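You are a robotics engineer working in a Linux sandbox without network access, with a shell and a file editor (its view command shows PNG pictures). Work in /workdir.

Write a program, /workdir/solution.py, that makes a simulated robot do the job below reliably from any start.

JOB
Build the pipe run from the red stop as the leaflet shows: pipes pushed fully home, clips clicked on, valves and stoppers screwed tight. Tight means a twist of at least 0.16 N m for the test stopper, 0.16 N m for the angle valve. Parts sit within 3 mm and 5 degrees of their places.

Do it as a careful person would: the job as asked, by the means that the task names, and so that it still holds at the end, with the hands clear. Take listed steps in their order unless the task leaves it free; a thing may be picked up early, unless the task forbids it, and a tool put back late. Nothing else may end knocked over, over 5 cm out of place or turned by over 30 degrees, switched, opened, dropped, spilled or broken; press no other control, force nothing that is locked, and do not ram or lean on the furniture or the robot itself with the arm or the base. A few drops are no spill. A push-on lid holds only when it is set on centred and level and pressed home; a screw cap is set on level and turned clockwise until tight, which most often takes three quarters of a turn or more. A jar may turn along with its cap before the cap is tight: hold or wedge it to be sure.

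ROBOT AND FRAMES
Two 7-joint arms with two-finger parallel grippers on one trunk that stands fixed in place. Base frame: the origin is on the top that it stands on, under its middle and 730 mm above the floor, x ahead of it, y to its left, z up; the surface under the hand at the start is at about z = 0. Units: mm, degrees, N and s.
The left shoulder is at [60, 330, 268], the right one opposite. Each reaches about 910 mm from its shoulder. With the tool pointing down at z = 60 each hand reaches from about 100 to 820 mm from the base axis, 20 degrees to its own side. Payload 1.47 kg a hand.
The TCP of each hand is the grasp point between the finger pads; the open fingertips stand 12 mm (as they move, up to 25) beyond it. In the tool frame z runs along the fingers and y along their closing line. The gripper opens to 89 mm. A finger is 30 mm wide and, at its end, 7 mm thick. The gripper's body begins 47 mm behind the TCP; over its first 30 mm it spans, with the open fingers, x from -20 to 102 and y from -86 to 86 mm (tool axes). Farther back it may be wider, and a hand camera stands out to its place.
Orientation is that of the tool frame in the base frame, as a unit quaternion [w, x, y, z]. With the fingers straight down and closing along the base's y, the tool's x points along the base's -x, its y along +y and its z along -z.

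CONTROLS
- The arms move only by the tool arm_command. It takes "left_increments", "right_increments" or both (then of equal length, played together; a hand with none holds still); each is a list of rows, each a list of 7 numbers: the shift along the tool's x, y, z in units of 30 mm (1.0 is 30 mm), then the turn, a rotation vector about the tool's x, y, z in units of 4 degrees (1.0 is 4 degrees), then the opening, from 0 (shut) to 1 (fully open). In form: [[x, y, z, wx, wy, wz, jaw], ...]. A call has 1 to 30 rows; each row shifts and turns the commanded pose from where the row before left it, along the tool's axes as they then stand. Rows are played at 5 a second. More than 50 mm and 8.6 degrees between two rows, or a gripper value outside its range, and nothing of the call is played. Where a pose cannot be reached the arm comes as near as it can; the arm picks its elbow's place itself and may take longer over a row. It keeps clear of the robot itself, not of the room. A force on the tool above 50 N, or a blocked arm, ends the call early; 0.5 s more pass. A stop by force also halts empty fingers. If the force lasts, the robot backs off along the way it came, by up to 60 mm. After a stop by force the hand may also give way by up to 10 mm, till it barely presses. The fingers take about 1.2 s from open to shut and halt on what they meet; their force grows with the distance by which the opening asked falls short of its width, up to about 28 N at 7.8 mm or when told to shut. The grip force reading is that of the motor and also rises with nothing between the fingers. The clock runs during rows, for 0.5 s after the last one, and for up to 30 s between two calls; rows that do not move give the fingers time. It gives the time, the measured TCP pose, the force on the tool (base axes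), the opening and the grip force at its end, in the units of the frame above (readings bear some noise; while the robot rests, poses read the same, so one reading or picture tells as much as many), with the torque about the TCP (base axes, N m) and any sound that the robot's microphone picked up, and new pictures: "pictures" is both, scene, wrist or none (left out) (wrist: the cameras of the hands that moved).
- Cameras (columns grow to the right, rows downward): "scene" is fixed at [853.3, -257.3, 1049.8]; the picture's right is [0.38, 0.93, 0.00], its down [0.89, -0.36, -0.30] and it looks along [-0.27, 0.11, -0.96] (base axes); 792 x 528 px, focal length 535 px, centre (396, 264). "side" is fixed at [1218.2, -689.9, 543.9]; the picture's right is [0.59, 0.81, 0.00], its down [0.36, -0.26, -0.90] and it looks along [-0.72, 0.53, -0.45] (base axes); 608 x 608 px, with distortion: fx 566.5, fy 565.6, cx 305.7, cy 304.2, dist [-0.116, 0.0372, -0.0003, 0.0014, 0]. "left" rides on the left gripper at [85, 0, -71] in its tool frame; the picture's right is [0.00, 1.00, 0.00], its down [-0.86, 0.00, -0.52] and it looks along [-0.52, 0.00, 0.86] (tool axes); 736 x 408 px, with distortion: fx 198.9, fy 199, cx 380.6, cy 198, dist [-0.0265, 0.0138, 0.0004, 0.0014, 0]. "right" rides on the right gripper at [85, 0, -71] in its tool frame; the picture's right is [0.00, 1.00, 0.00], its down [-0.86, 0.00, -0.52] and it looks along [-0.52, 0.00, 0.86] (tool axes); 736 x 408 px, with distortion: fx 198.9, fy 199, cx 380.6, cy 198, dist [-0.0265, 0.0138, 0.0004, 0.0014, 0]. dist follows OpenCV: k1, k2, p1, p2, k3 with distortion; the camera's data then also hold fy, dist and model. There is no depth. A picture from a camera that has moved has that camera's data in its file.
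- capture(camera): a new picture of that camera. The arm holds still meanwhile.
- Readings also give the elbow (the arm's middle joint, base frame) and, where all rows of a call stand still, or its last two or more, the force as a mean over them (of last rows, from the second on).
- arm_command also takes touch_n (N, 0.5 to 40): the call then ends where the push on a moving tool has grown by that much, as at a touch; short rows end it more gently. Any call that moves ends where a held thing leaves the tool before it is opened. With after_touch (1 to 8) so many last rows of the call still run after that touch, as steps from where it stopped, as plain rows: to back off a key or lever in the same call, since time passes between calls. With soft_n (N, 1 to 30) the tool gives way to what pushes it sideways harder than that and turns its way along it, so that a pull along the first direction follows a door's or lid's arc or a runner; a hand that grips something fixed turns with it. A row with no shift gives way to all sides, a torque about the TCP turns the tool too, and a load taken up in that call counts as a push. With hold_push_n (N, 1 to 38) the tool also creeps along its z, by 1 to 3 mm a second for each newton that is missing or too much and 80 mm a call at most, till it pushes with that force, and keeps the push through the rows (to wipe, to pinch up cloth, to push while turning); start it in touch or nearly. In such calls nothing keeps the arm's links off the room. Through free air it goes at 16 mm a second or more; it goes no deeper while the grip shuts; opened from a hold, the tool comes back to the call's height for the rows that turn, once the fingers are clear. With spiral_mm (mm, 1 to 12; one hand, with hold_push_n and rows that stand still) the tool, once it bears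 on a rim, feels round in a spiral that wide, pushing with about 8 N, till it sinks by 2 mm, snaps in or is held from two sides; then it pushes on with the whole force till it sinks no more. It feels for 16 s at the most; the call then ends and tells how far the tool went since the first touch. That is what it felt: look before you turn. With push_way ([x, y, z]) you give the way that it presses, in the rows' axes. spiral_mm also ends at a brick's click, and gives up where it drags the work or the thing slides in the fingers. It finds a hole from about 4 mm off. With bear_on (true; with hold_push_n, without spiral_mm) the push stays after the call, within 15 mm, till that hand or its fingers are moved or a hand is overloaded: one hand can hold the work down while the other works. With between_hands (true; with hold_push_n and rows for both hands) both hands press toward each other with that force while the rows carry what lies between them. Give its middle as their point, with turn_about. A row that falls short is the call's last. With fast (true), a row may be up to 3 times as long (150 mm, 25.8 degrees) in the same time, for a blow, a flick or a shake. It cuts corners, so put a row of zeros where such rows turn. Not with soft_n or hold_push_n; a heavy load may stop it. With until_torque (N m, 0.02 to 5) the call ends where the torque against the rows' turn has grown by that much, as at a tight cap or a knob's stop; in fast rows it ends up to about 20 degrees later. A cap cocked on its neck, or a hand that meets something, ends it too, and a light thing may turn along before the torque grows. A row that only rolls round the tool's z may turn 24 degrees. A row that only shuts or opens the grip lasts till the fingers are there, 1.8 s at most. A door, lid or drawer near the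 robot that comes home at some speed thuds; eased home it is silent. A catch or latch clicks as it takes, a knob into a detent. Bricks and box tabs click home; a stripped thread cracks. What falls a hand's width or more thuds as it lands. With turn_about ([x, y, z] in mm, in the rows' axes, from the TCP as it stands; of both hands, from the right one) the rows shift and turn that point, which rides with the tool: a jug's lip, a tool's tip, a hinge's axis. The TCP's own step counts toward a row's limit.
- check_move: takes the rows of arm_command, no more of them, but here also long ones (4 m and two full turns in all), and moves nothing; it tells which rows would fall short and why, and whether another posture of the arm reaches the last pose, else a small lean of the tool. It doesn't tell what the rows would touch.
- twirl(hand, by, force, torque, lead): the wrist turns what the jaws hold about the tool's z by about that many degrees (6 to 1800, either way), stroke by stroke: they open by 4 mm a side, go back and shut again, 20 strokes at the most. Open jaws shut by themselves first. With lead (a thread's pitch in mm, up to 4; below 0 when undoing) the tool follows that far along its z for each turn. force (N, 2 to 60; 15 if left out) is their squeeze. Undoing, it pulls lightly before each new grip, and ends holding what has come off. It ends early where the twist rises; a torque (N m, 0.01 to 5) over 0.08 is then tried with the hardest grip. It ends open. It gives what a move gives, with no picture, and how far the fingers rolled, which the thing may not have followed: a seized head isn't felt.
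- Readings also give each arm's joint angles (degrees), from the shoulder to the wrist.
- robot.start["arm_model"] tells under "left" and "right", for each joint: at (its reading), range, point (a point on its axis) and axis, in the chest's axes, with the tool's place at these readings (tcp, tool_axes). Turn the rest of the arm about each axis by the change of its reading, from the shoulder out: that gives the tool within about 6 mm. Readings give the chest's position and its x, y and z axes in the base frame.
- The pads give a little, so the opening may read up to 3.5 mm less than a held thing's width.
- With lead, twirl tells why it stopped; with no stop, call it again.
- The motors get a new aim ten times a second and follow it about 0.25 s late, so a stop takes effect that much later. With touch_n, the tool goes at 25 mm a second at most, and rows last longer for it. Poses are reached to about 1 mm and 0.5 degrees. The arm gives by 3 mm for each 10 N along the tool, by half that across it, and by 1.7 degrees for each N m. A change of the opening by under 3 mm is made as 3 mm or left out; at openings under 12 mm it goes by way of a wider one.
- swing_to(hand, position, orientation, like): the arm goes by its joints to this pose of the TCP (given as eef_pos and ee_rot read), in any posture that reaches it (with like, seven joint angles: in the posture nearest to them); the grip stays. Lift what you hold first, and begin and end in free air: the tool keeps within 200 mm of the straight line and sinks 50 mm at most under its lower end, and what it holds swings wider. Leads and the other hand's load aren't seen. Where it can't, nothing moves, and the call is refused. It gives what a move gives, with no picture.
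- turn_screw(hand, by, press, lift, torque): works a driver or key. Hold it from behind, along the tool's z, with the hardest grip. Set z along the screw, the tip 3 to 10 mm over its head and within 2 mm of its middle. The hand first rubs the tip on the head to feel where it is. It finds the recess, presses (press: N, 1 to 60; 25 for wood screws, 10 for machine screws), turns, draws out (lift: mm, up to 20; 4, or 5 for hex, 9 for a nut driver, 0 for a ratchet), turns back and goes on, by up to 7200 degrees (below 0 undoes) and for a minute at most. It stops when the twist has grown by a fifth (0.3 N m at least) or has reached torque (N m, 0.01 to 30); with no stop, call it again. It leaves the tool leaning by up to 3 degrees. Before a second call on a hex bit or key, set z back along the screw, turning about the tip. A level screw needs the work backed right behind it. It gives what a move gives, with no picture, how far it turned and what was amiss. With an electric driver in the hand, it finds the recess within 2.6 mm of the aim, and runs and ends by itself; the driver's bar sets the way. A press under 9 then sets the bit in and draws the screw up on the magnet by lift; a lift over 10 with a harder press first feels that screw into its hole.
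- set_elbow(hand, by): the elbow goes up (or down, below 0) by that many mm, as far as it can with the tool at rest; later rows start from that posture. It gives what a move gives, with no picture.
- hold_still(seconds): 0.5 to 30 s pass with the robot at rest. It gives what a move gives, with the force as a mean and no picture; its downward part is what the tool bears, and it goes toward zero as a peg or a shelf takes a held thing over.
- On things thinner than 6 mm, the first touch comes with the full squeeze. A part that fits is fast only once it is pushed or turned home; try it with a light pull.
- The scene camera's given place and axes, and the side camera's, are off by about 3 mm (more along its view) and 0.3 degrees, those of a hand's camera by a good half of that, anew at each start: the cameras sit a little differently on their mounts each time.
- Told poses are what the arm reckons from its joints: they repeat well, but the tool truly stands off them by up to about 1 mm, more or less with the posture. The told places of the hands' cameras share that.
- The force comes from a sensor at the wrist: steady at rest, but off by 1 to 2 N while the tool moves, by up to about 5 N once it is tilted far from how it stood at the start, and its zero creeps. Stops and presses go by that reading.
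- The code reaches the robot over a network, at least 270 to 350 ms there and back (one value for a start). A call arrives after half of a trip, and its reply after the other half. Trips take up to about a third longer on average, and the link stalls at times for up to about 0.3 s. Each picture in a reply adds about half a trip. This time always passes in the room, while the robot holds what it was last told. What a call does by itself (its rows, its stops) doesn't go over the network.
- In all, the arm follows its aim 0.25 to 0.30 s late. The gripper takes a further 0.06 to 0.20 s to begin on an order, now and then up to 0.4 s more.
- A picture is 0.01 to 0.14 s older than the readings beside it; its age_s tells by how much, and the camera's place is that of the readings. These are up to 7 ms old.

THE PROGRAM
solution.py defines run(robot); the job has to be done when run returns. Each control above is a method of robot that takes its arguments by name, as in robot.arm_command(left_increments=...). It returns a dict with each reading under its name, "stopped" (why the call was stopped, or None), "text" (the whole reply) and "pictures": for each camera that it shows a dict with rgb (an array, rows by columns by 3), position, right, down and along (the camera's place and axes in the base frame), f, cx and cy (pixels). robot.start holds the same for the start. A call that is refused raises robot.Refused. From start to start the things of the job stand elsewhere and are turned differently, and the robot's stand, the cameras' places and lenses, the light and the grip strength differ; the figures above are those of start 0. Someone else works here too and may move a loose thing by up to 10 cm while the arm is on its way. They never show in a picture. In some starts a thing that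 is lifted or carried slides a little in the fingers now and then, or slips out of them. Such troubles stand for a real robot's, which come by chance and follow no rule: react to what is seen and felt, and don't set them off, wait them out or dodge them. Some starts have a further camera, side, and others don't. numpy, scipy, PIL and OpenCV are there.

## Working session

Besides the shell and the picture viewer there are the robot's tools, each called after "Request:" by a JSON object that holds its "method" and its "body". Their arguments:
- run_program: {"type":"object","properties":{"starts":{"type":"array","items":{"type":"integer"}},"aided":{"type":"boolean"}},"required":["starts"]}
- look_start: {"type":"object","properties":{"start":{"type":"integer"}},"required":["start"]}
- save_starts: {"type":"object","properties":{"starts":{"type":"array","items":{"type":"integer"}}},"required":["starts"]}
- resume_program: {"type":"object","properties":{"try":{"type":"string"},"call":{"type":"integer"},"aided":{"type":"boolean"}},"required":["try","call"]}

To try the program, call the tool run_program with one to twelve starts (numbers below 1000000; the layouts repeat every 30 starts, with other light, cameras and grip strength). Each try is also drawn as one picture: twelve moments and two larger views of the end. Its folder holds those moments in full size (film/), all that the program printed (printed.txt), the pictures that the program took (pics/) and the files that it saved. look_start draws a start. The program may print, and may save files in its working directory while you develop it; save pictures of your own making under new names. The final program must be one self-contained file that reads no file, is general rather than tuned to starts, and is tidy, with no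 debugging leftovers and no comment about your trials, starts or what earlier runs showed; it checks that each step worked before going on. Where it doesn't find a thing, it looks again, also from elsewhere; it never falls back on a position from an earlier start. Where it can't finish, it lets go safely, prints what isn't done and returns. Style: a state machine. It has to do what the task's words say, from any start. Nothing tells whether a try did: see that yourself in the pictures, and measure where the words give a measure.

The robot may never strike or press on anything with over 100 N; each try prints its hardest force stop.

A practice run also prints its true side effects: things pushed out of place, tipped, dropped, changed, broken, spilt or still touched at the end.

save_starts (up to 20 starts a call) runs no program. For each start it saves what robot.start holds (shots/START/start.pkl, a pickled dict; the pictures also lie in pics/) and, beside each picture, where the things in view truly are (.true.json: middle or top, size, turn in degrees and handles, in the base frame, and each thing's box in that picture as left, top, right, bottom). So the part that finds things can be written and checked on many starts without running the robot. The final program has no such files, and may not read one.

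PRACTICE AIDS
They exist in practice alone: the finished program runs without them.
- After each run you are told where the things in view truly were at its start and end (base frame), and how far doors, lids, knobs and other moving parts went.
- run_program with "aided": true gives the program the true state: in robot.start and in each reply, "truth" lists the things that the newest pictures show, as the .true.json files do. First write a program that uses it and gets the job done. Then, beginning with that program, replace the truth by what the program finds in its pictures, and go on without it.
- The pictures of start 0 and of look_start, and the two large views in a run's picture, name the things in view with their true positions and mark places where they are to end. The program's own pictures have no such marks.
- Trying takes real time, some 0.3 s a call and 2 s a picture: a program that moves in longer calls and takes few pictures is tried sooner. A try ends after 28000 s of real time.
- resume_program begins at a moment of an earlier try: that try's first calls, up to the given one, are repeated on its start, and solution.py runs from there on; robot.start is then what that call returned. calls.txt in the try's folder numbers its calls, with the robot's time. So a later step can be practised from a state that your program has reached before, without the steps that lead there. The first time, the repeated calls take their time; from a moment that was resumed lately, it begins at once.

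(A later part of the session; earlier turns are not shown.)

```bash
cd /workdir; cat src/i_hand.py src/dev.py
```

```text
# -------------------------------------------------------------------- hands

FINGER_EDGES = Shape(*[box(xs, (side * 45.12, side * 45.13), zs)
                       for side in both(1) for xs, zs in (((-15.58, -15.57), (-22, 8)), ((-12, 11), (11.04, 11.05)))])
TALLEST_LOOSE = BOARD_TOP + RING_TOP


def clearance(terrain, tools, points):
    """How far points that ride on the tool stay above the terrain, and above anything that may have been put there."""
    points = apply(tools, points).reshape(-1, 3)
    return min(terrain.above(points, 8), points[:, 2].min() - TALLEST_LOOSE)


class Hand(Arm):
    """An arm with its camera. How the open fingers show in it tells where the camera truly sits."""

    CAMERA, ALONG = np.array([84.88, 0.06, -70.59]), unit(np.array([-0.5173, 0, 0.8558]))
    PARK_POSTURE = [60, -60, -60, 125, -45, 100, 0]

    def __init__(self, robot, name, readings):
        super().__init__(robot, name, readings)
        self.parked = False
        self.cameras = []
        self.calibrate(robot.start["pictures"][name])

    def picture(self, data, tool, camera):
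        right, down, along = np.array([Y, np.cross(self.ALONG, Y), self.ALONG]) @ tool[:3, :3].T
        return Picture(dict(data, position=apply(tool, camera), right=right, down=down, along=along))

    def calibrate(self, data):
        picture = self.picture(data, np.eye(4), self.CAMERA)
        fingers = refine(FINGER_EDGES, np.eye(4), [picture], (3, 3, 3, 0, 0, 0), np.eye(4), (5, 4, 3, 2, 1.4, 1, 1))
        self.cameras.append(self.CAMERA - fingers[:3, 3])

    def look(self):
        data = self.robot.capture(camera=self.name)["pictures"][self.name]
        if self.gap() > FULL_GAP - 0.5:
            self.calibrate(data)
        picture = self.picture(data, self.pose(), np.median(self.cameras, axis=0))
        picture.cover(Shape(*finger_prisms(self.gap())).at(self.pose()))
        keep(self, data, picture)  #DEV
        return picture

    def outline(self, opening=None):
        """Points on the hand as it is, or as it opens further."""
        width = round(self.gap())
        return hand_points(width, max(0, (opening or 0) - width) / 2)

    def travel(self, terrain, pose, load=np.zeros((0, 3))):
        """Goes to a pose, rising on the way as far as it takes to keep the hand and its load clear of the terrain."""
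        self.aim, self.parked = self.pose(), False
        points, height = np.vstack([self.outline(), load]), min(self.aim[2, 3], pose[2, 3])
        for _ in range(25):
            over = [moved(end, Z * max(0, height - end[2, 3])) for end in (self.aim, pose)]
            across = self.sweep(*over)
            steps = [step for start, end in zip([over[0]] + across, across) for step in line(start, end, 12)]
            missing = 10 - clearance(terrain, np.array(steps), points)
            if missing < 1:
                break
            height += max(missing, 5)
        self.follow(line(self.aim, over[0], 25) + across + line(over[1], pose, 25), rest=1)
        error = inv(self.pose()) @ pose
        if np.linalg.norm(error[:3, 3]) > 5 or np.linalg.norm(turn_of(error)) > 2.5:
            raise Setback("the hand fell short of a pose")
        self.tare()

    def withdraw(self, terrain):
        """Rises straight up and opens wide."""
        rise = 12 - clearance(terrain, self.pose(), self.outline(FULL_GAP))
        self.nudge(Z * (max(rise, 0) + max(self.load()[2], 0) / 3), step=15)
        self.grip(FULL_GAP)

    def park(self, terrain):
        """Goes out of the other hand's way and the scene camera's view, with the elbow out and up."""
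        if self.parked:
            return
        pose = placed(spin(Z, 40 * self.side) @ DOWN, (330, 540 * self.side, 330))
        self.travel(terrain, pose)
        self.call("swing_to", hand=self.name, position=pose[:3, 3].tolist(), like=self.PARK_POSTURE,
                  orientation=np.roll(Rotation.from_matrix(pose[:3, :3]).as_quat(), 1).tolist())
        self.aim, self.parked = self.pose(), True


import pickle, time, builtins
np.set_printoptions(suppress=True, linewidth=250)
DEV = dict(truth=[], t=0, n=0, pics=[], t0=time.time())
def note(*a):
    with open('log.txt', 'a') as f: builtins.print(*a, *(['@%.0f/%.0f' % (DEV['t'], time.time() - DEV['t0'])] if a[0][0] != ' ' else []), file=f)
def extras(reply):
    return ' | '.join(l for l in reply['text'].split('\n') if not l.startswith(('left_', 'right_', 'chest', 'time_s', 'left joints', 'right joints', 'truth')))[:300]
def trace(arm, control, arguments, reply):
    DEV['t'] = reply['time_s']; x = extras(reply)
    with open('trace.txt', 'a') as f:
        builtins.print('%.1f' % reply['time_s'], arm.name[0], control[:5], len(arguments.get(arm.name + '_increments', [])), {k: v for k, v in arguments.items() if k in ('touch_n', 'hold_push_n')} or '', arm.pose()[:3, 3], 'F', arm.load().round(1), 'M', arm.read('moment'), 'gap', arm.gap(), 'J', arm.read('joint angles').round().astype(int), x[:120], file=f)
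    if x and 'changed by as much' not in x and control != 'twirl' and 'spiral_mm' not in arguments: note('  !', arm.name, x, '@%.0f' % DEV['t'])
def keep(hand, data, picture):
    DEV['n'] += 1
    with open('views.pkl', 'ab') as f:
        pickle.dump(dict(n=DEV['n'], t=DEV['t'], hand=hand.name, pose=hand.pose(), gap=hand.gap(), truth=DEV['truth'], cam={**{k: v for k, v in data.items() if k != 'rgb'}, 'position': picture.eye, 'right': picture.axes[0], 'down': picture.axes[1], 'along': picture.axes[2]}), f)
def versus(kind, pose):
    c = apply(pose, kind.shape.middle); T = [t for t in DEV['truth'] if kind.name in t['name'] and 'board' not in t['name'] and 'leaflet' not in t['name'] and (kind is not PIPE or 'copper' in t['name'])]
    if not T: return '#%d at %s tilt %.0f' % (DEV['n'], c.round(), angle_between(pose[:3, 2], Z))
    t = min(T, key=lambda t: np.linalg.norm(c - t['centre']))
    return '#%d at %s err %s tilt %.0f/%.0f' % (DEV['n'], c.round(), (c - t['centre']).round(1), angle_between(pose[:3, 2], Z), t['tilt'])
class Spy:
    def __init__(self, robot): self.robot = robot
    def __getattr__(self, name): return getattr(self.robot, name)
    def capture(self, camera):
        reply = self.robot.capture(camera=camera); DEV['truth'] = reply.get('truth', []); return reply
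def run(robot):
    Job(Spy(robot)).run()
```

```bash
cd /workdir; cat src/j_job.py | head -420
```

```text
# ---------------------------------------------------------------------- job

@dataclass(eq=False)
class Station:
    """A step of the leaflet: a part of a kind goes to a place on the rail."""
    name: str
    kind: Kind
    place: np.ndarray
    entry: float = 0.0          # how far beyond its place it is set down, to be pushed toward the red stop
    base: "Station" = None      # what it is pushed or screwed into
    part: Part = None
    upsets: int = 0


def leaflet_steps():
    fittings = [Station(f"{kind.name} {number}", kind, shift(x, 0, RAIL_FLOOR) @ spin(Z, turn), entry)
                for kind, number, x, turn, entry
                in zip((ELBOW, TEE, TEE, ELBOW), (1, 1, 2, 2), STATIONS, (0, 0, 0, 180), (12, 22.5, 22.5, 22.5))]
    steps = fittings[:1]
    for k in range(3):
        steps += [Station(f"pipe {k + 1}", PIPE, shift(STATIONS[k] + 60, 0, PIPE_HEIGHT), 21.5, fittings[k]), fittings[k + 1]]
    steps += [Station(f"clip {k + 1}", CLIP, shift(x, 0, RAIL_FLOOR)) for k, x in enumerate(SEATS)]
    return steps + [Station(f"{kind.name} on {fittings[k].name}", kind, fittings[k].place @ SCREW_SEAT, 0, fittings[k])
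                    for kind, k in ((VALVE, 1), (VALVE, 2), (STOPPER, 0), (STOPPER, 3))]


SCREW_SEAT = shift(z=RING_TOP - THREAD)
VIEWS = np.array([shift(-75, 70), shift(-25, 0), shift(-75, -70)])
END_PLAY = 1.0      # a run that is pushed up hard comes out a little short; the last elbow is eased back by so much
TIGHT = 0.28
MOST_UPSETS = 10
MOST_UPSETS = 4  #DEV

State = Enum("State", "SURVEY FIND PLAN PICK CARRY SET_DOWN DRIVE VERIFY RECOVER END")


class Job:
    """The state machine. Each state is a method that does its step, checks it and returns the next state."""

    def __init__(self, robot):
        readings = dict(robot.start)
        self.robot, self.hands = robot, [Hand(robot, name, readings) for name in ("left", "right")]
        self.world, self.stations, self.random = World(), leaflet_steps(), np.random.default_rng(0)
        self.todo = list(self.stations)
        self.hand = self.hands[0]       # the hand at work
        self.part = None                # the part being worked on
        self.hop = None                 # the carry under way
        self.held = None                # the part's pose in the tool's frame while the hand holds it
        self.taken_at = None            # the tool's pose where it took the part
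        self.hemmed = []                # parts that no grasp can reach as things lie
        self.vain_surveys = 0

    def run(self):
        state = State.SURVEY
        while state is not State.END:
            note(state.name, self.station.name)  #DEV
            try:
                state = getattr(self, state.name.lower())()
            except (Setback, self.robot.Refused) as trouble:
                print(f"{self.station.name}: {trouble}")
                note('SETBACK', trouble)  #DEV
                self.station.upsets += 1
                state = State.RECOVER if self.station.upsets < MOST_UPSETS + 3 else State.END
        print("Not done: " + ", ".join(station.name for station in self.todo) if self.todo else "The pipe run is built.")

    # Helpers

    @property
    def station(self):
        return (self.todo or self.stations[-1:])[0]

    def luck(self, shape):
        """Noise for the choices, which grows with each upset so that a failed way is not simply repeated."""
        return self.random.random(shape) * min(self.station.upsets, 3)

    def goal(self, station):
        """Where a step's part is to end; what goes into a fitting follows that fitting."""
        if station.kind.screws:
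            return station.base.part.pose @ SCREW_SEAT
        return moved(self.world.rail @ station.place, self.along() * (self.creep(station.base) if station.base else 0))

    def creep(self, station):
        """How far a fitted part stands beyond its place, along the rail."""
        return (station.part.pose - self.world.rail @ station.place)[:3, 3] @ self.along()

    def along(self):
        return self.world.rail[:3, 0]

    def planner(self, part):
        mine = part.kind is self.station.kind
        return Planner(self.hands, self.world.terrain(part), self.world.bench, part.kind,
                       self.goal(self.station) if mine else part.pose, self.along() * self.station.entry, self.luck)

    def use(self, hand):
        """Puts a hand to work, with the other one out of its way."""
        for other in self.hands:
            if other is not hand and not other.parked:
                other.park(self.world.terrain())
        self.hand = hand
        return hand

    def view(self, place):
        """Three close pictures of a place from different sides."""
        terrain, options = self.world.terrain(), []
        for hand, turn in product(self.hands, range(-140, 141, 20)):
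            views = placed(spin(Z, bearing(place - hand.shoulder) + turn) @ DOWN, (*place[:2], 88)) @ VIEWS
            rise = max(0, 12 - clearance(terrain, views, hand_points(FULL_GAP, 0)))
            views = shift(z=rise) @ views
            cost = rise / 10 + abs(turn) / 50 + 30 * np.exp(-hand.ease(views).min() / 6) - place[1] * hand.side / 100
            options.append((cost + 2 * hand.parked + self.luck(()), hand, views))
        _, hand, views = min(options, key=lambda option: option[0])
        self.use(hand)
        pictures = []
        for view in views:
            hand.travel(terrain, view)
            pictures.append(hand.look())
        return pictures

    def examine(self, part):
        """Looks closely at a loose part, and at its neighbours if they show. Tells whether it is there."""
        pictures = self.view(part.place)
        self.world.align(pictures, part.place)
        if not self.world.recognise(part, pictures):
            part.kind, part.doubt = None, 2
            return False
        for other in self.world.loose():
            if not other.fresh and other.distance(part.place) < 100 and other in self.world.parts:
                self.world.recognise(other, pictures, thorough=False)
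        return True

    def fingertip_pose(self, hand, terrain, places):
        """The best pose for touching one of the places from above with shut fingers; each place comes with a cost."""
        tools = every([shift(*place[:3]) for place in places], shift(z=fingertip(0)) @ ROUND @ DOWN)
        costs = strain(terrain, hand, shift(z=3) @ tools, np.zeros(len(tools)))[0] + np.repeat(places[:, 3], len(ROUND))
        costs += np.abs(hand.posture(tools)[3]) / 100
        return costs.min(), tools[costs.argmin()]

    def touch(self, hand, terrain, tool):
        """Sets the shut fingers on a top where the tool pose says that it is."""
        hand.grip(0)
        hover = moved(tool, Z * max(15, 12 - clearance(terrain, tool, hand.outline())))
        hand.travel(terrain, hover)
        if abs(hand.lower(tool, beyond=4)) > 3.5:
            raise Setback("the fingertips did not land where they should")

    def engaged(self, pose):
        """Whether a part at this pose is lined up with its place and only needs driving home."""
        station = self.station
        for twin in self.goal(station) @ turns(Z, station.kind.twins):
            error = inv(twin) @ pose
            x, y, z = (pose - twin)[:3, 3] @ self.world.rail[:3, :3]
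            if angle_between(error[:3, 2], Z) < 6 and (station.kind.screws or abs(bearing(error[:3, 0])) < 7):
                if station.entry:
                    return -4 < x < station.entry - 7 and abs(y) < 3 and abs(z) < 2.5
                return np.hypot(x, y) < 2.5 and z < (7.5 if station.kind.screws else 3.5)
        return False

    # States

    def survey(self):
        """Finds the bench and the loose parts, roughly, with the scene camera."""
        world = self.world
        for hand in self.hands:
            hand.park(Terrain([]) if world.bench is None else world.terrain())
        picture = Picture(self.robot.capture(camera="scene")["pictures"]["scene"])
        seen, first = find_bench(picture), world.bench is None
        if first:
            world.bench = placed(spin(Z, bearing(seen[:3, 0])), (*seen[:2, 3], 0))
            world.rail, world.leaflet = world.bench @ RAIL_ON_BENCH, find_leaflet(picture, seen)
            place = apply(world.rail, X * STATIONS[0])
            pictures = self.view(place)
            world.align(pictures, place, spans=range(-12, 13, 6))
            note('  bench', world.bench[:3, 3].round(1), turn_of(world.bench).round(2), 'rail', world.rail[:3, 3].round(1), turn_of(world.rail).round(2), support(RAIL, world.rail, pictures))  #DEV
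            if support(RAIL, world.rail, pictures)[0] < 0.3:
                self.hand.park(world.terrain())
                world.bench = None
                raise Setback("the rail was not found")
        world.parts = [part for part in world.parts if part.kind or part.doubt == 2 and self.vain_surveys < 2]
        for part in world.parts:
            part.fresh = False
        wanted = [station.kind.material for station in self.todo]
        world.add_spots(world.spots(picture, seen), wanted)
        if self.vain_surveys:
            for x in (-300, -100, 100, 300):
                hand = self.use(max(self.hands, key=lambda hand: hand.side * apply(world.bench, X * x)[1]))
                place = apply(world.bench, np.array([x, -30, 260]))
                hand.travel(world.terrain(), placed(spin(Z, bearing(place - hand.shoulder)) @ DOWN, place))
                world.add_spots(world.spots(hand.look(), world.bench), [])
        note('  parts', ' '.join('%s%s(%d %d)' % (p.material[:2], '?' * p.doubt, *p.place[:2]) for p in world.parts if not p.fitted))  #DEV
        self.hemmed = []
        return State.FIND

    def find(self):
        """Chooses a part for the step and looks closely at it and at what lies near it or its place."""
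        kind, goal = self.station.kind, self.goal(self.station)[:3, 3]
        choice = [part for part in self.world.parts if part.material == kind.material and part.kind in (None, kind)
                  and not part.fitted and part.doubt < 2 and part not in self.hemmed]
        if self.hemmed and all(part.doubt for part in choice):
            self.part = self.hemmed[0]
            return State.PLAN
        if not choice:
            self.vain_surveys += 1
            raise Setback(f"no {kind.name} was found")
        self.part = min(choice, key=lambda part: (part is not self.part, part.doubt, part.distance(goal)))
        likely = not self.part.doubt
        if not self.examine(self.part):
            return State.SURVEY if likely else State.FIND
        if self.part.kind is not kind:
            return State.FIND
        for other in self.world.loose():
            if not other.fresh and min(other.distance(self.part.place), other.distance(goal)) < 85 and other in self.world.parts:
                self.examine(other)
        self.vain_surveys = 0
        return State.PLAN

    def plan(self):
        """Chooses the next carry: for the part itself, or for a neighbour that is in the way."""
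        part, goal = self.part, self.goal(self.station)
        if self.engaged(part.pose) and part.kind is CLIP:
            return State.DRIVE
        others = [other for other in self.world.loose() if other is not part and other.kind]
        path = apply(np.array([goal, moved(goal, self.along() * self.station.entry)]), part.kind.shape.points)
        free = Terrain([prism for other in others for prism in other.prisms()]).above(path, 4).min() > 0
        self.hop = self.planner(part).plan(part.pose) if free else None
        if not self.hop and free and part not in self.hemmed:
            self.hemmed.append(part)
            return State.FIND
        near = [(other.distance(place), other, place) for other in others for place in (part.place, goal[:3, 3])[1 - free:]]
        for distance, other, place in sorted(near, key=lambda entry: entry[0]):
            if not self.hop and distance < 110 and (other.fresh or self.examine(other)):
                self.part, self.hop = other, self.planner(other).aside(other.pose, place)
        if not self.hop:
            raise Setback("no grasp was found")
        note('  hop', self.part.kind.name, self.hop.arm.name, 'cost %.1f final %s width %.0f' % (self.hop.cost, self.hop.final, self.hop.grasp['width']), 'lean %.0f -> %.0f' % tuple(angle_between((p @ self.hop.grasp['pose'])[:3, 2], -Z) for p in (self.part.pose, self.hop.target)), self.hop.grasp['pose'][:3, 3].round(), 'to', self.hop.target[:3, 3].round())  #DEV
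        return State.PICK

    def pick(self):
        """Checks from above that the part is still there, and takes it."""
        part, grasp, hand = self.part, self.hop.grasp, self.use(self.hop.arm)
        shape, width, terrain = part.kind.shape, grasp["width"], self.world.terrain()
        tool = part.pose @ grasp["pose"]
        leeway = strain(self.world.terrain(part), hand, tool[None], width[None])[1][0]
        rise = Z * max(15, 12 - clearance(terrain, tool, hand_points(width, (FULL_GAP - width) / 2)))
        hand.travel(terrain, moved(tool, rise))
        pictures = [hand.look()]
        pose = refine(shape, part.pose, pictures, (1.5, 1.5, 0.3, 0, 0, 2), shift(*part.place))
        note('  hover plain %.2f' % (support(shape, pose, pictures)[0] / part.kind.plain), (pose - part.pose)[:3, 3].round(1), 'leeway', leeway, versus(part.kind, pose))  #DEV
        if support(shape, pose, pictures)[0] < 0.5 * part.kind.plain:
            raise Setback(f"the {part.kind.name} is no longer where it was")
        part.put(pose)
        tool = pose @ grasp["pose"]
        hand.grip(width + 2 * leeway)
        hand.move(moved(tool, rise))
        if hand.lower(tool) > 2.5:
            raise Setback("the fingers met something on the way down")
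        held = inv(hand.pose()) @ pose
        held[1, 3] = inv(grasp["pose"])[1, 3]
        hand.grip(0)
        note('  gap', hand.gap(), hand.load().round(1), hand.read('grasp_force'))  #DEV
        if not -5 < hand.gap() - width < 3:
            hand.grip(width + 2 * leeway)
            raise Setback(f"the fingers did not shut on the {part.kind.name} as planned")
        self.held, self.taken_at = held, tool
        return State.DRIVE if self.hop.final and self.engaged(pose) else State.CARRY

    def carry(self):
        """Brings the part over its target and measures both."""
        part, hop, hand = self.part, self.hop, self.hand
        terrain = self.world.terrain(part)
        for _ in range(3):
            tool, load = self.set_in_pose() @ inv(self.held), apply(self.held, part.kind.shape.points)
            rise = max(12 - clearance(terrain, tool, np.vstack([hand.outline(), load])), 25 - terrain.above(apply(tool, load), 8))
            hand.travel(terrain, moved(tool, Z * rise), load)
            picture = hand.look()
            self.held, slid = self.find_in_hand(picture)
            if not slid:
                break
            if self.taken_at is None:
                hop.target = tool @ self.held
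            elif not self.can_set_down(terrain):
                raise Setback(f"the {part.kind.name} slid too far in the fingers")
        picture.cover(part.kind.shape.at(hand.pose() @ self.held))
        bench, goal = self.world.bench, self.goal(self.station)
        self.world.align([picture], hop.target[:3, 3])
        if hop.final and part.kind.screws:
            self.measure(self.station.base.part, [picture])
        before = hop.target  #DEV
        hop.target = self.goal(self.station) @ inv(goal) @ hop.target if hop.final else self.world.bench @ inv(bench) @ hop.target
        note('  target moved', (hop.target - before)[:3, 3].round(1))  #DEV
        return State.SET_DOWN

    def set_in_pose(self):
        return moved(self.hop.target, self.along() * self.station.entry * self.hop.final)

    def can_set_down(self, terrain):
        tools = shift(z=1.5) @ np.array([self.set_in_pose(), self.hop.target]) @ inv(self.held)
        axial = angle_between(self.held[:3, 2], -Z) < 4 and np.hypot(*self.held[:2, 3]) < 3
        return (np.isfinite(strain(terrain, self.hand, tools, np.full(2, self.hop.grasp["width"]))[0]).all()
                and (axial or not (self.hop.final and self.part.kind.screws)))

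    def find_in_hand(self, picture):
        """The held part's pose in the tool's frame, and whether it has slid from where it was."""
        shape, tool = self.part.kind.shape, self.hand.pose()
        pads = tool @ shift(z=fingertip(self.hand.gap()) - 9)
        firm = refine(shape, tool @ self.held, [picture], (0.6, 0.4, 0.6, 0.7, 1, 1), pads)
        starts = [pads @ shift(x, 0, z) @ spin(Y, turn) @ inv(pads) @ firm for x, z, turn in product((-5, 0, 5), (-5, 0, 5), (-15, 0, 15))]
        slid = locate(shape, starts, [picture], (4, 0.4, 4, 0.7, 10, 1), pads)
        (a, evidence), (b, rival) = (support(shape, pose, [picture]) for pose in (firm, slid))
        for tag, pose, sh, ev in ('firm', firm, a, evidence), ('slid', slid, b, rival):  #DEV
            d = inv(pads) @ pose @ inv(tool @ self.held) @ pads  #DEV
            note('  in hand', tag, 'plain %.2f ev %.0f' % (sh / self.part.kind.plain, ev), d[:3, 3].round(1), turn_of(d).round(1), versus(self.part.kind, pose))  #DEV
        has_slid = rival > 1.25 * evidence + 25
        return inv(tool) @ (slid if has_slid else firm), has_slid

    def measure(self, part, pictures):
        """Follows a fitting that may have crept along the rail."""
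        starts = [moved(part.pose, self.along() * x) for x in (0, -2.5, 2.5, 5)]
        part.put(locate(part.kind.shape, starts, pictures, (2, 1, 0.2, 0, 0, 1)))
        note('  measure', part.kind.name, (inv(self.world.rail) @ part.pose)[:3, 3].round(1), versus(part.kind, part.pose))  #DEV

    def set_down(self):
        """Lowers the part by touch, feeling about if it lands too high, and lets go unless it is to be driven home."""
        part, hop, hand = self.part, self.hop, self.hand
        tool = self.set_in_pose() @ inv(self.held)
        hand.move(moved(placed(tool, hand.aim[:3, 3]), (tool - hand.pose())[:3, 3] * (1, 1, 0)))
        height = hand.lower(tool, beyond=4)
        note('  landed %.1f' % height, hand.load().round(1), (hand.pose() - tool)[:2, 3].round(1))  #DEV
        if part.kind.screws and hop.target[2, 2] > 0.9:
            sunk = THREAD - 3 if hop.final else 3
            if height > sunk:
                stopped = hand.play([], rest=3, hold_push_n=6, spiral_mm=5, push_way=(-hand.pose()[2, :3]).tolist())
                hand.aim, height = hand.pose(), hand.pose()[2, 3] - tool[2, 3]
                note('  spiral %.1f' % height, hand.load().round(1), (hand.pose() - tool)[:2, 3].round(1), stopped)  #DEV
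            if height > sunk:
                raise Setback(f"the {part.kind.name} did not find its hole")
        elif hop.final:
            for x, y in ((0, 1.5), (0, -1.5), (1.8, 0), (-1.8, 0), (1.8, 2), (-1.8, -2), (1.8, -2), (-1.8, 2)):
                if height > 3.5:
                    aside = moved(tool, self.world.rail[:3, :3] @ (x, y, 0))
                    hand.nudge(4 * Z)
                    hand.settle(aside[:3, 3] + (height + 4) * Z)
                    height = hand.lower(aside, beyond=4)
                    note('  landed %.1f' % height, (x, y), hand.load().round(1))  #DEV
            if height > 3.5:
                raise Setback(f"the {part.kind.name} did not sink into its place")
        hand.relax()
        part.put(hand.pose() @ self.held)
        if hop.final and part.kind is not CLIP:
            return State.DRIVE
        self.let_go()
        self.hemmed = []
        return State.DRIVE if hop.final else State.FIND

    def let_go(self):
        hand, part = self.hand, self.part
        part.put(hand.pose() @ self.held)
        leeway = strain(self.world.terrain(part), hand, moved(hand.pose(), Z)[None], self.hop.grasp["width"][None])[1][0]
        self.held, part.fresh = None, False
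        hand.grip(hand.gap() + 2 + 2 * leeway)
        hand.withdraw(self.world.terrain())

    def drive(self):
        """Pushes, clicks or screws the part home."""
        kind = self.station.kind
        (self.click_on if kind is CLIP else self.screw_in if kind.screws else self.push_home)()
        return State.VERIFY

    def push_home(self):
        """Slides a fitting up to the run, or presses a pipe into its socket, feeling about if it catches on a rim."""
        hand, along, goal = self.hand, self.along(), self.goal(self.station)
        helper = self.brace() if self.part.kind is PIPE else None
        start = moved(hand.pose(), -1.5 * Z if helper else 0 * Z)
        for y, z in ((0, 0), (1.2, 0), (-1.2, 0), (0, 1.5), (0, -1)):
            hand.move(moved(start, self.world.rail[:3, :3] @ (0, y, z)), step=3)
            beyond = (hand.pose() @ self.held - goal)[:3, 3] @ along
            touched = hand.feel(-along * (beyond + (22 if helper else 8)), 24 if helper else 6, 1.8)
            note('  pushed from %.1f to %.1f' % (beyond, (hand.pose() @ self.held - goal)[:3, 3] @ along), touched, hand.load().round(1), (y, z))  #DEV
            hand.relax()
            beyond = (hand.pose() @ self.held - goal)[:3, 3] @ along
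            if beyond < 9:
                break
        if self.station.place[0, 3] == STATIONS[-1]:
            hand.settle(hand.pose()[:3, 3] + along * END_PLAY)
        self.let_go()
        if helper:
            helper.withdraw(self.world.terrain())
            helper.park(self.world.terrain())

    def brace(self):
        """Holds the board down with the other hand, well away from the working one."""
        helper, terrain = next(hand for hand in self.hands if hand is not self.hand), self.world.terrain()
        places = apply(self.world.bench, grid(both(370), both(140), 35, BOARD_TOP).reshape(-1, 3))
        apart = (places[:, 1] - self.hand.pose()[1, 3]) * helper.side
        places = np.c_[places, np.abs(apart - 380) / 50][apart > 200]
        cost, tool = self.fingertip_pose(helper, terrain, places)
        if np.isinf(cost):
            raise Setback("no room was found to hold the board down")
        self.touch(helper, terrain, tool)
        helper.play([], rest=5, hold_push_n=28, bear_on=True)
        helper.aim = helper.pose()
        note('  brace', tool[:3, 3].round(), helper.load().round(1))  #DEV
        return helper

    def click_on(self):
        terrain, top = self.world.terrain(), apply(self.goal(self.station), Z * 37)
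        options = [(*self.fingertip_pose(hand, terrain, np.array([[*top, hand.parked]])), hand) for hand in self.hands]
        _, tool, hand = min(options, key=lambda option: option[0])
        self.touch(self.use(hand), terrain, tool)
        snaps = hand.snaps  #DEV
        hand.press(38)
        note('  pressed %.1f' % (hand.pose() - tool)[2, 3], hand.load().round(1), 'snaps', hand.snaps - snaps)  #DEV
        hand.withdraw(terrain)

    def screw_in(self):
        hand = self.hand
        hand.press(2)
        for _ in range(4):
            reply = hand.call("twirl", hand=hand.name, by=1500, force=15, torque=TIGHT, lead=1.8)
```

```bash
cd /workdir; sed -n 420,500p src/j_job.py; cat src/h_planner.py
```

```text
            reply = hand.call("twirl", hand=hand.name, by=1500, force=15, torque=TIGHT, lead=1.8)
            note('  twirl', extras(reply), hand.pose()[:3, 3].round(1))  #DEV
            if reply["stopped"]:
                break
        hand.aim, hand.opening = hand.pose(), hand.gap()
        creep = (hand.pose() - self.world.rail @ self.station.place)[:3, 3] @ self.along()
        note('  creep %.1f' % creep)  #DEV
        self.part.put(self.goal(self.station))
        self.held = None
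        hand.withdraw(self.world.terrain())

    def verify(self):
        """Measures the part against its place; one that is not home is taken up again."""
        station, part, world = self.station, self.part, self.world
        shape, place = part.kind.shape, self.goal(station)[:3, 3]
        pictures = self.view(place)
        world.align(pictures, place)
        if station.base:
            self.measure(station.base.part, pictures)
        if part.kind is PIPE:
            for picture in pictures:
                picture.cover(station.base.part.prisms())
        goal = self.goal(station)
        if station.entry:
            starts = [moved(goal, self.along() * x) for x in range(-3, 25, 3)]
        else:
            starts = every([moved(goal, Z * z) for z in (0, 3, 6)], turns(Z, range(0, 360, 30) if part.kind is VALVE else [0]))
        pose = locate(shape, starts, pictures, (3, 3, 3, 3, 3, 5))
        x, y, z = (pose - goal)[:3, 3] @ world.rail[:3, :3]
        plain = support(shape, pose, pictures)[0] / part.kind.plain
        note('  verify plain %.2f' % plain, np.round((x, y, z), 1), turn_of(inv(goal) @ pose).round(1), versus(part.kind, pose))  #DEV
        if plain < 0.55:
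            raise Setback(f"the {part.kind.name} is not at its place")
        part.put(pose)
        if not self.engaged(pose) or x > 1.4 and part.kind is not CLIP or z > 1.5:
            raise Setback(f"the {part.kind.name} is not home")
        station.part, part.fitted, self.part = part, True, None
        if part.kind in (ELBOW, TEE):
            part.put(part.kind.squared(pose))
        self.todo.remove(station)
        self.hemmed = []
        if not self.todo:
            self.hand.park(world.terrain())
        return State.FIND if self.todo else State.END

    def recover(self):
        """Gets the hands free after an upset. A part that is still held goes back to where it was taken."""
        hand, world = self.hand, self.world
        if self.held is not None:
            hand.aim = hand.pose()
            hand.grip(0)
            if hand.gap() < 5:
                self.held = None
            elif self.engaged(hand.pose() @ self.held):
                self.let_go()
            elif self.taken_at is not None:
                self.hop, self.taken_at = replace(self.hop, target=self.taken_at @ self.held, final=False), None
                return State.CARRY
            else:
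                hand.lower(moved(hand.pose(), -150 * Z))
                self.let_go()
        for hand in self.hands:
            if not hand.parked and world.bench is not None:
                hand.withdraw(world.terrain())
                hand.park(world.terrain())
        return State.SURVEY if self.station.upsets < MOST_UPSETS else State.END


def run(robot):
    Job(robot).run()


# ----------------------------------------------------------------- planning

def strain(terrain, arm, tools, widths):
    """How awkward it is to hold the tool so, infinite where it can't be done, and the leeway for the fingers."""
    costs, leeways = np.full(len(tools), np.inf), np.full(len(tools), 3.0)
    lean, ease = angle_between(tools[:, :3, 2], -Z), np.zeros(len(tools))
    upright = (lean < 73) & (np.abs(tools[:, 2, 1]) < 0.18)
    ease[upright] = arm.ease(tools[upright])
    for width, (leeway, extra) in product(np.unique(widths), ((6, 0), (3, 2))):
        left = np.flatnonzero((widths == width) & (ease > 0) & np.isinf(costs))
        for some in np.array_split(left, len(left) // 300 + 1):
            room = terrain.room(apply(tools[some], hand_points(width, leeway)))
            costs[some], leeways[some] = extra + np.array([np.inf, 2, 0.7, 0])[np.int32(room)], leeway
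    return costs + 3 * np.exp(-np.maximum(ease, 0) / 8) + (lean / 55) ** 2 + 5 * np.abs(tools[:, 2, 1]), leeways


@dataclass
class Hop:
    """One carry: an arm takes the part with a grasp and sets it down, at its goal or to take it afresh."""
    cost: float
    arm: Arm
    grasp: np.void
    target: np.ndarray
    final: bool


class Planner:
    """Finds the carries that bring a part from how it lies to its goal."""

    HOP_COST = 5

    def __init__(self, arms, terrain, bench, kind, goal, entry, luck):
        self.arms, self.terrain, self.kind, self.goal, self.entry, self.luck = arms, terrain, kind, goal, entry, luck
        spots = [bench @ shift(*spot) for spot in grid(both(350), (-130, 140), 45, BOARD_TOP).reshape(-1, 3)]
        yaws, outline = turns(Z, range(0, 360, 20)), kind.shape.points[::5]
        stages = [every(every(spots, yaws), [rest]) for rest in kind.rests()]
        self.stages = [poses[terrain.above(apply(poses, outline), 8) > -1] for poses in stages]
        if kind.screws:
            holes = every(bench @ BLOCKS @ shift(z=BLOCK_TOP - THREAD), yaws)
            self.stages[0] = holes[terrain.above(apply(holes, outline[outline[:, 2] > THREAD]), 4) > -1]

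    def best(self, arm, grasps, costs, targets, offsets=((0, 0, 0),)):
        """For each target, the cheapest of the grasps with which the arm can put the part there."""
        tools, widths = every(targets, grasps["pose"]), np.tile(grasps["width"], len(targets))
        worst = np.max([strain(self.terrain, arm, shift(*offset) @ tools, widths)[0] for offset in offsets], axis=0)
        totals = worst.reshape(len(targets), -1) + costs + self.luck(len(costs)) + self.luck((len(targets), 1))
        return [(total.min(), grasps[total.argmin()], target) for total, target in zip(totals, targets)
                if np.isfinite(total.min())]

    def holds(self, pose):
        """For each arm, the grasps by which it can take the part as it lies, with their costs."""
        grasps = self.kind.grasps
        for arm in self.arms:
            costs = strain(self.terrain, arm, pose @ grasps["pose"], grasps["width"])[0] + grasps["flaw"]
            yield arm, grasps[np.isfinite(costs)], costs[np.isfinite(costs)]

    def finishes(self, arm, grasps, costs):
        if self.kind.screws:
            axial = (angle_between(grasps["pose"][:, :3, 2], -Z) < 3) & (np.hypot(*grasps["pose"][:, :2, 3].T) < 2)
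            grasps, costs = grasps[axial], costs[axial]
        few = np.argsort(costs)[:300]
        goals = self.goal @ turns(Z, self.kind.twins)
        return [Hop(cost, arm, grasp, target, True) for cost, grasp, target
                in (self.best(arm, grasps[few], costs[few], goals, (0 * X, self.entry)) if len(few) else [])]

    def stopovers(self, arm, grasps, costs, pose, stages):
        if not len(stages):
            return []
        tools = stages[0] @ grasps["pose"]
        usable = np.flatnonzero((tools[:, 2, 2] < -0.3) & (np.abs(tools[:, 2, 1]) < 0.18))
        usable = usable[apply(tools[usable], hand_points(30, 3)[::3])[..., 2].min(1) > BOARD_TOP]
        few = usable[np.argsort(costs[usable] + 3 * tools[usable, 2, 2])[:max(10, 4000 // len(stages))]]
        return [Hop(cost + (np.linalg.norm((target - pose)[:2, 3]) + 1.5 * np.linalg.norm((target - self.goal)[:2, 3])) / 250,
                    arm, grasp, target, False)
                for cost, grasp, target in (self.best(arm, grasps[few], costs[few], stages) if len(few) else [])]

    def route(self, holds, pose, stops):
        """The first carry of the cheapest way with so many stops, bearing the cost of all; None if there is none."""
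        if stops == 0:
            hops = [hop for hold in holds for hop in self.finishes(*hold)]
        else:
            tries = [hop for hold, stages in product(holds, self.stages[:1] if stops == 1 else self.stages[1:])
                     for hop in self.stopovers(*hold, pose, stages)]
            tries.sort(key=lambda hop: hop.cost)
            hops = []
            for hop in tries[:4] + tries[4::len(tries) // 16 + 1]:
                onward = self.route(list(self.holds(hop.target)), hop.target, stops - 1)
                if onward:
                    hops.append(replace(hop, cost=hop.cost + self.HOP_COST + onward.cost))
                if len(hops) == 4:
                    break
        return min(hops, key=lambda hop: hop.cost, default=None)

    def aside(self, pose, away):
        """The easiest carry to any free place that is well away from a point."""
        far = [poses[np.linalg.norm((poses[:, :3, 3] - away)[:, :2], axis=1) > 110] for poses in self.stages]
        hops = [hop for hold, stages in product(self.holds(pose), far) for hop in self.stopovers(*hold, pose, stages)]
        return min(hops, key=lambda hop: hop.cost, default=None)

    def plan(self, pose):
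        """The next carry for a part that lies at a pose."""
        holds, hops = list(self.holds(pose)), []
        for stops in range(3):
            hops += filter(None, [self.route(holds, pose, stops)])
            if hops and min(hop.cost for hop in hops) < 9 * (stops + 1) + 3:
                break
        return min(hops, key=lambda hop: hop.cost, default=None)
```

```bash
cd /workdir; cat src/c_models.py src/b_shapes.py src/f_kinds.py
```

```text
# -------------------------------------------------------- the things of the job
# The bench's and the rail's frames lie on the table, x along the run, away from the red stop.
# A part's frame lies at its foot, z up as it is to be fitted; a pipe's lies in its middle.

BOARD_TOP, RAIL_FLOOR, PIPE_HEIGHT, BLOCK_TOP = 12, 16, 36, 25
RING_TOP, THREAD = 46, 10        # the height of a fitting, and the length that screws into it
RAIL_ON_BENCH = shift(0, 70)
BLOCKS = [shift(x, -100) for x in (-300, -220, 220, 300)]
STATIONS = -190.3, -70.7, 48.9, 168.5    # where the fittings stand along the rail
SEATS = -130, -10, 110           # where the pipes' middles and the clips sit

BOARD = Shape(box(both(400), both(180), (0, BOARD_TOP)))
BLOCK = Shape(box(both(17), both(17), (BOARD_TOP, BLOCK_TOP)), bore(8.8, BLOCK_TOP))
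CHOCKS = Shape(*[box((e * 188, e * 218), (70 + f * 28, 70 + f * 39.5), (BOARD_TOP, 18.5)) for e in both(1) for f in both(1)],
               *[box((e * 223.5, e * 235), (55, 85), (BOARD_TOP, 18.5)) for e in both(1)])
CRADLES = Shape(*[box((x + e - 4, x + e + 4), (-25 + f * 8, -25 + f * 12.4), (BOARD_TOP, 27.5))
                  for x in (-135, 0, 135) for e in both(34.4) for f in both(1)])
BENCH = Shape(*BOARD.prisms, *CHOCKS.prisms, *CRADLES.prisms, *[prism for at in BLOCKS for prism in BLOCK.at(at)])
RAIL = Shape(box((-222, -208.1), both(26.8), (BOARD_TOP, 34)),
             *[box((-221, 222.4), (f * 23.9, f * 25.8), (24, 24.4)) for f in both(1)],
             *[box((x + e * 9.2, x + e * 11.4), both(22), (RAIL_FLOOR, 22)) for x in SEATS for e in both(1)],
             *[box((x - 3.9, x + 3.9), both(7.2), (RAIL_FLOOR, 28.7)) for x in SEATS], creases=False)
RAIL_BED = Shape(box(both(222), both(26.8), (BOARD_TOP, RAIL_FLOOR)))
LEAFLET = Shape((np.array([(-6.0, 0), (200, 0), (200, 275), (125, 275)]), -216, 216, spin(Y, 90) @ spin(Z, 90)))


def fitting_shape(*ends):
    sockets = [shift(z=20) @ spin(Y, 90 * end) for end in ends]
    return Shape(rod(13.35, 32.5, 46), bore(10, 46), box(both(17.8), both(21.7), (0, 3.6)),
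                 box(both(11.25), both(11.25), (2, 32.5)), *[bore(1.9, 3.6, shift(y=y)) for y in both(17)],
                 *[rod(11.25, 0, 29.9, socket) for socket in sockets])


TEE_SHAPE, ELBOW_SHAPE = fitting_shape(-1, 1), fitting_shape(1)
PIPE_SHAPE = Shape(rod(7.5, -47.5, 47.5, spin(Y, 90)))
CLIP_SHAPE = Shape(box(both(7.6), both(21.5), (28, 35.9)), *[box(both(7.6), (f * 8.5, f * 21.5), (0, 29)) for f in both(1)])
VALVE_SHAPE = Shape(rod(14.85, 46, 59), rod(11.8, 58, 61.9), bore(6, 61.9), rod(11.3, 17, 47), rod(14.5, 10.1, 18.2, sides=6),
                    rod(7.6, 0, 11), rod(4.8, 0, 22.1, shift(z=32) @ spin(Y, 90)))
STOPPER_SHAPE = Shape(rod(13.8, 14, 42.1), rod(11.4, 41, 43.9), rod(14.3, 10, 14.8), rod(7.5, 0, 11))


# ------------------------------------------------------------------- shapes

class Shape:
    """A body made of convex prisms, each an outline drawn out along the z of a pose."""

    def __init__(self, *prisms, creases=True):
        self.prisms = prisms
        edges, planes = zip(*(self.describe(prism) for prism in prisms))
        edges = list(map(np.concatenate, zip(*edges)))
        self.normals, self.offsets = map(np.concatenate, zip(*planes))
        self.first = np.cumsum([0] + [len(offsets) for _, offsets in planes[:-1]])
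        bare = (self.outside(edges[0]) < 0.01).sum(1) == 1
        self.points, self.tangents, self.face, self.other_face, self.sharp, self.length = (e[bare] for e in edges)
        self.sharp &= creases
        self.middle = (self.points.min(0) + self.points.max(0)) / 2

    @staticmethod
    def describe(prism):
        """Points along a prism's edges, with the faces that meet there, and its planes."""
        bottom, top = np.split(corners(prism), 2)
        count = len(top)
        up = np.tile(prism[3][:3, 2], (count, 1))
        sides = unit(np.cross(np.roll(bottom, -1, 0) - bottom, up))
        starts = np.vstack([bottom, top, bottom])
        ways = np.vstack([np.roll(bottom, -1, 0), np.roll(top, -1, 0), top]) - starts
        lengths = np.linalg.norm(ways, axis=1)
        pieces = np.int32(lengths / 2.03) + 1
        edge = np.repeat(np.arange(3 * count), pieces)
        share = np.concatenate([(np.arange(n) + 0.5) / n for n in pieces])
        edges = (starts[edge] + ways[edge] * share[:, None], unit(ways)[edge], np.tile(sides, (3, 1))[edge],
                 np.vstack([-up, up, np.roll(sides, 1, 0)])[edge], (edge < 2 * count) | (count < 9),
                 (lengths / pieces)[edge])
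        normals = np.vstack([sides, -up[0], up[0]])
        return edges, (normals, dot(normals, np.vstack([bottom, bottom[0], top[0]])))

    def at(self, pose):
        """The prisms, carried to a pose."""
        return [(outline, low, high, pose @ own) for outline, low, high, own in self.prisms]

    def outside(self, points):
        """About how far each point lies outside each prism."""
        return np.maximum.reduceat(points @ self.normals.T - self.offsets, self.first, axis=1)

    def exit(self, points, ways):
        """How far along each ray it last leaves the body; minus infinity where it misses."""
        slope = (ways @ self.normals.T).astype(np.float32) + np.float32(1e-7)
        reach = (self.offsets - 0.1 - points @ self.normals.T).astype(np.float32) / slope
        enters = np.maximum.reduceat(np.where(slope < 0, reach, -np.inf), self.first, axis=1)
        leaves = np.minimum.reduceat(np.where(slope > 0, reach, np.inf), self.first, axis=1)
        return np.where(leaves > enters, leaves, -np.inf).max(1)

    def edges(self, pose, eye):
        """The outline and creases that show from the eye: points, tangents and the lengths they stand for."""
        ways = apply(inv(pose), eye) - self.points
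        front, other_front = dot(self.face, ways) > 0, dot(self.other_face, ways) > 0
        shown = np.flatnonzero((front ^ other_front) | (front & self.sharp))
        shown = shown[self.exit(self.points[shown], unit(ways[shown])) < 0]
        return apply(pose, self.points[shown]), self.tangents[shown] @ pose[:3, :3].T, self.length[shown]


def corners(prism):
    outline, low, high, pose = prism
    return apply(pose, np.vstack([np.c_[outline, np.full(len(outline), z)] for z in (low, high)]))


def box(xs, ys, zs):
    (x0, x1), (y0, y1) = sorted(xs), sorted(ys)
    return np.array([(x0, y0), (x1, y0), (x1, y1), (x0, y1)], float), min(zs), max(zs), np.eye(4)


def rod(radius, low, high, pose=np.eye(4), sides=24):
    angles = np.arange(sides) * 2 * np.pi / sides
    return radius * np.c_[np.cos(angles), np.sin(angles)], low, high, pose


def bore(radius, mouth, pose=np.eye(4)):
    """The rim of a hole in a face."""
    return rod(radius, mouth - 1, mouth + 0.02, pose)


def both(half):
    return -half, half


# ------------------------------------------------------------------- grasps

@cache
def hand_points(width, leeway):
    """Points on the hand, in the tool frame, as it shuts on a width from a leeway on each side."""
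    tip, inner, outer = fingertip(width), width / 2, width / 2 + leeway
    slices = [(tip, both(15), (inner, outer + 7), 5), (tip - 6, both(15), (inner, outer + 10), 7),
              (tip - 12, both(15), (inner, outer + 13), 10), (tip - 22, both(15), (inner, outer + 13), 10),
              (tip - 36, both(18), (inner, outer + 15), 12), (tip - 50, both(19), (inner, outer + 29), 13),
              (tip - 66, both(20), (inner, outer + 43), 14), (-45, both(22), (6, 44), 15), (-47, (64, 104), (7, 21), 14),
              (-81, (-60, 106), (8, 23), 17), (-85, both(38), (30, 56), 20), (-122, (-60, 60), (10, 48), 20),
              (-175, both(50), (12, 58), 25), (-235, both(62), (15, 62), 31), (-300, both(62), (15, 62), 31)]
    half = np.vstack([grid(xs, ys, step, z).reshape(-1, 3) for z, xs, ys, step in slices])
    return np.vstack([half, half * (1, -1, 1)])


def finger_prisms(gap):
    tip, inner = fingertip(gap), gap / 2
    return [box(both(half), (side * inner, side * (inner + thick)), (tip - back, tip - front))
            for side in both(1) for half, thick, front, back in ((15, 8, 0, 36), (18, 30, 36, 66))]


# A grasp: the tool's pose in the part's frame, the width it shuts on, and how much less surely it holds than the best.
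GRASP = np.dtype([("pose", float, (4, 4)), ("width", float), ("flaw", float)])


def grasps_on(width, frames, heights, patch, bulk=None, leans=(0, 15, 30, 45, 60, 70, 90, 120, 150, 180), flaw=0.0):
    """The grasps across a width along each frame's y whose pads lie well on the patch (x, z) and keep off the bulk."""
    tip, hand = fingertip(width), hand_points(width, 6)
    patch, hand = grid(*patch, 1).reshape(-1, 3)[:, [0, 2, 1]], hand[hand[:, 2] > -50]
    grasps, flips = [], turns(Z, (0, 180))
    for height, lean, aside, depth in product(heights, leans, (0, -7, 7), (13, 9, 5.5, 2, -1.5)):
        pose = shift(z=height) @ spin(Y, lean) @ DOWN @ shift(aside, 0, depth - tip)
        touched = apply(inv(pose), patch)
        touched = touched[(np.abs(touched[:, 0]) < 13) & (touched[:, 2] < tip - 2)]
        spread = np.linalg.norm(touched.std(0)) if len(touched) > 3 else 0
        if spread > 2:
            own_flaw = flaw + 6 / spread + abs(aside) / 14 + np.linalg.norm(touched.mean(0) - Z * (tip - 9)) / 12
            grasps += [(turned @ flip, width, own_flaw) for turned in frames @ pose
                       if bulk is None or bulk.outside(apply(turned, hand)).min() > 1.2 for flip in flips]
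    return np.array(grasps, GRASP)


def end_grasps(length, frames, flaw):
    """The grasps from foot to top."""
    return grasps_on(length, frames @ shift(z=length / 2) @ spin(Y, 90) @ spin(Z, 90), [0], (both(6), both(6)), None, [0], flaw)


@dataclass(eq=False)
class Kind:
    name: str
    material: str
    shape: Shape
    plain: float        # the share of its edges that shows in a good fit
    downs: tuple        # the directions in its frame that may point down when it rests; the first is how it is fitted
    twins: tuple        # the turns about its z after which it fits as before
    grasps: np.ndarray
    screws: bool = False
    axle: np.ndarray = None     # the axis about which it is round

    def squared(self, pose):
        """A measured pose without what means nothing: the roll of a round part, and the last degrees of a tilt."""
        if self.axle is not None:
            rolls = pose @ turns(self.axle, range(0, 360, 2))
            pose = rolls[np.argmin(rolls[:, 2, :3] @ self.downs[-1])]
        for down in self.downs:
            if np.abs(down).max() == 1 and angle_between(pose[:3, :3] @ down, -Z) < 3:
                middle = shift(*apply(pose, self.shape.middle))
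                return middle @ tipped(pose[:3, :3] @ down, -Z) @ inv(middle) @ pose
        return pose

    def rests(self):
        """The poses in which it rests on a level top at the origin."""
        rests = [tipped(down, -Z) for down in self.downs]
        return np.array([shift(*-apply(rest, self.shape.middle)[:2], -apply(rest, self.shape.points)[:, 2].min()) @ rest
                         for rest in rests])


def lying(rolls, pitch):
    return [apply(spin(Z, roll) @ spin(Y, pitch), X) for roll in rolls]


NOZZLE_SWEEP = Shape(rod(23, 27, 37))
ROUND, LENGTHWISE, CROSSWISE = turns(Z, range(0, 360, 15)), turns(Z, (0, 180)), turns(Z, (90, 270))
RING = (0, 0), (33, 46)
ELBOW = Kind("elbow", "brass", ELBOW_SHAPE, 0.5, (-Z, *lying((90, 270), -12), *lying([180], -7), X, Z), (0,),
             np.r_[grasps_on(26.7, ROUND, [40], RING, Shape(*ELBOW_SHAPE.prisms[2:])), end_grasps(46, ROUND, 3),
                   grasps_on(43.4, LENGTHWISE, [2], (both(17), (0, 3)), flaw=4)])
TEE = Kind("tee", "brass", TEE_SHAPE, 0.5, (-Z, *lying((90, 270), -12), X, Z), (0, 180),
           np.r_[grasps_on(26.7, ROUND, [40], RING, Shape(*TEE_SHAPE.prisms[2:])), end_grasps(46, ROUND, 3),
                 grasps_on(59.8, CROSSWISE, [20], (both(9), (11, 29)), flaw=4)])
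PIPE = Kind("pipe", "copper", PIPE_SHAPE, 0.5, (-Z,), (0, 180),
            grasps_on(15, LENGTHWISE, [0], (both(47), (0, 0)), leans=(0, 15)), axle=X)
CLIP = Kind("clip", "white", CLIP_SHAPE, 0.7, (-Z, X, -X, Y, Z), (0, 180),
            np.r_[grasps_on(43, LENGTHWISE, (14, 28), (both(7), (0, 36))), end_grasps(36, LENGTHWISE, 2),
                  grasps_on(15.5, CROSSWISE, [30], (both(21), (28, 36)))])
VALVE = Kind("valve", "chrome", VALVE_SHAPE, 0.33, (-Z, *lying((180, 124, 236, 67, 293), 3)), range(0, 360, 30),
             np.r_[grasps_on(29.7, ROUND, [53], ((0, 0), (46, 59)), NOZZLE_SWEEP), end_grasps(62, ROUND, 2),
                   grasps_on(27, ROUND, [14], ((0, 0), (10, 18)), NOZZLE_SWEEP, [90], 3)], screws=True)
STOPPER = Kind("stopper", "blue", STOPPER_SHAPE, 0.5, (-Z, Z, *lying([0], -1)), range(0, 360, 30),
               np.r_[grasps_on(27.8, ROUND, (14, 24, 35), ((0, 0), (12, 42))), end_grasps(44, ROUND, 2)],
               screws=True, axle=Z)
KINDS = ELBOW, TEE, PIPE, CLIP, VALVE, STOPPER
```

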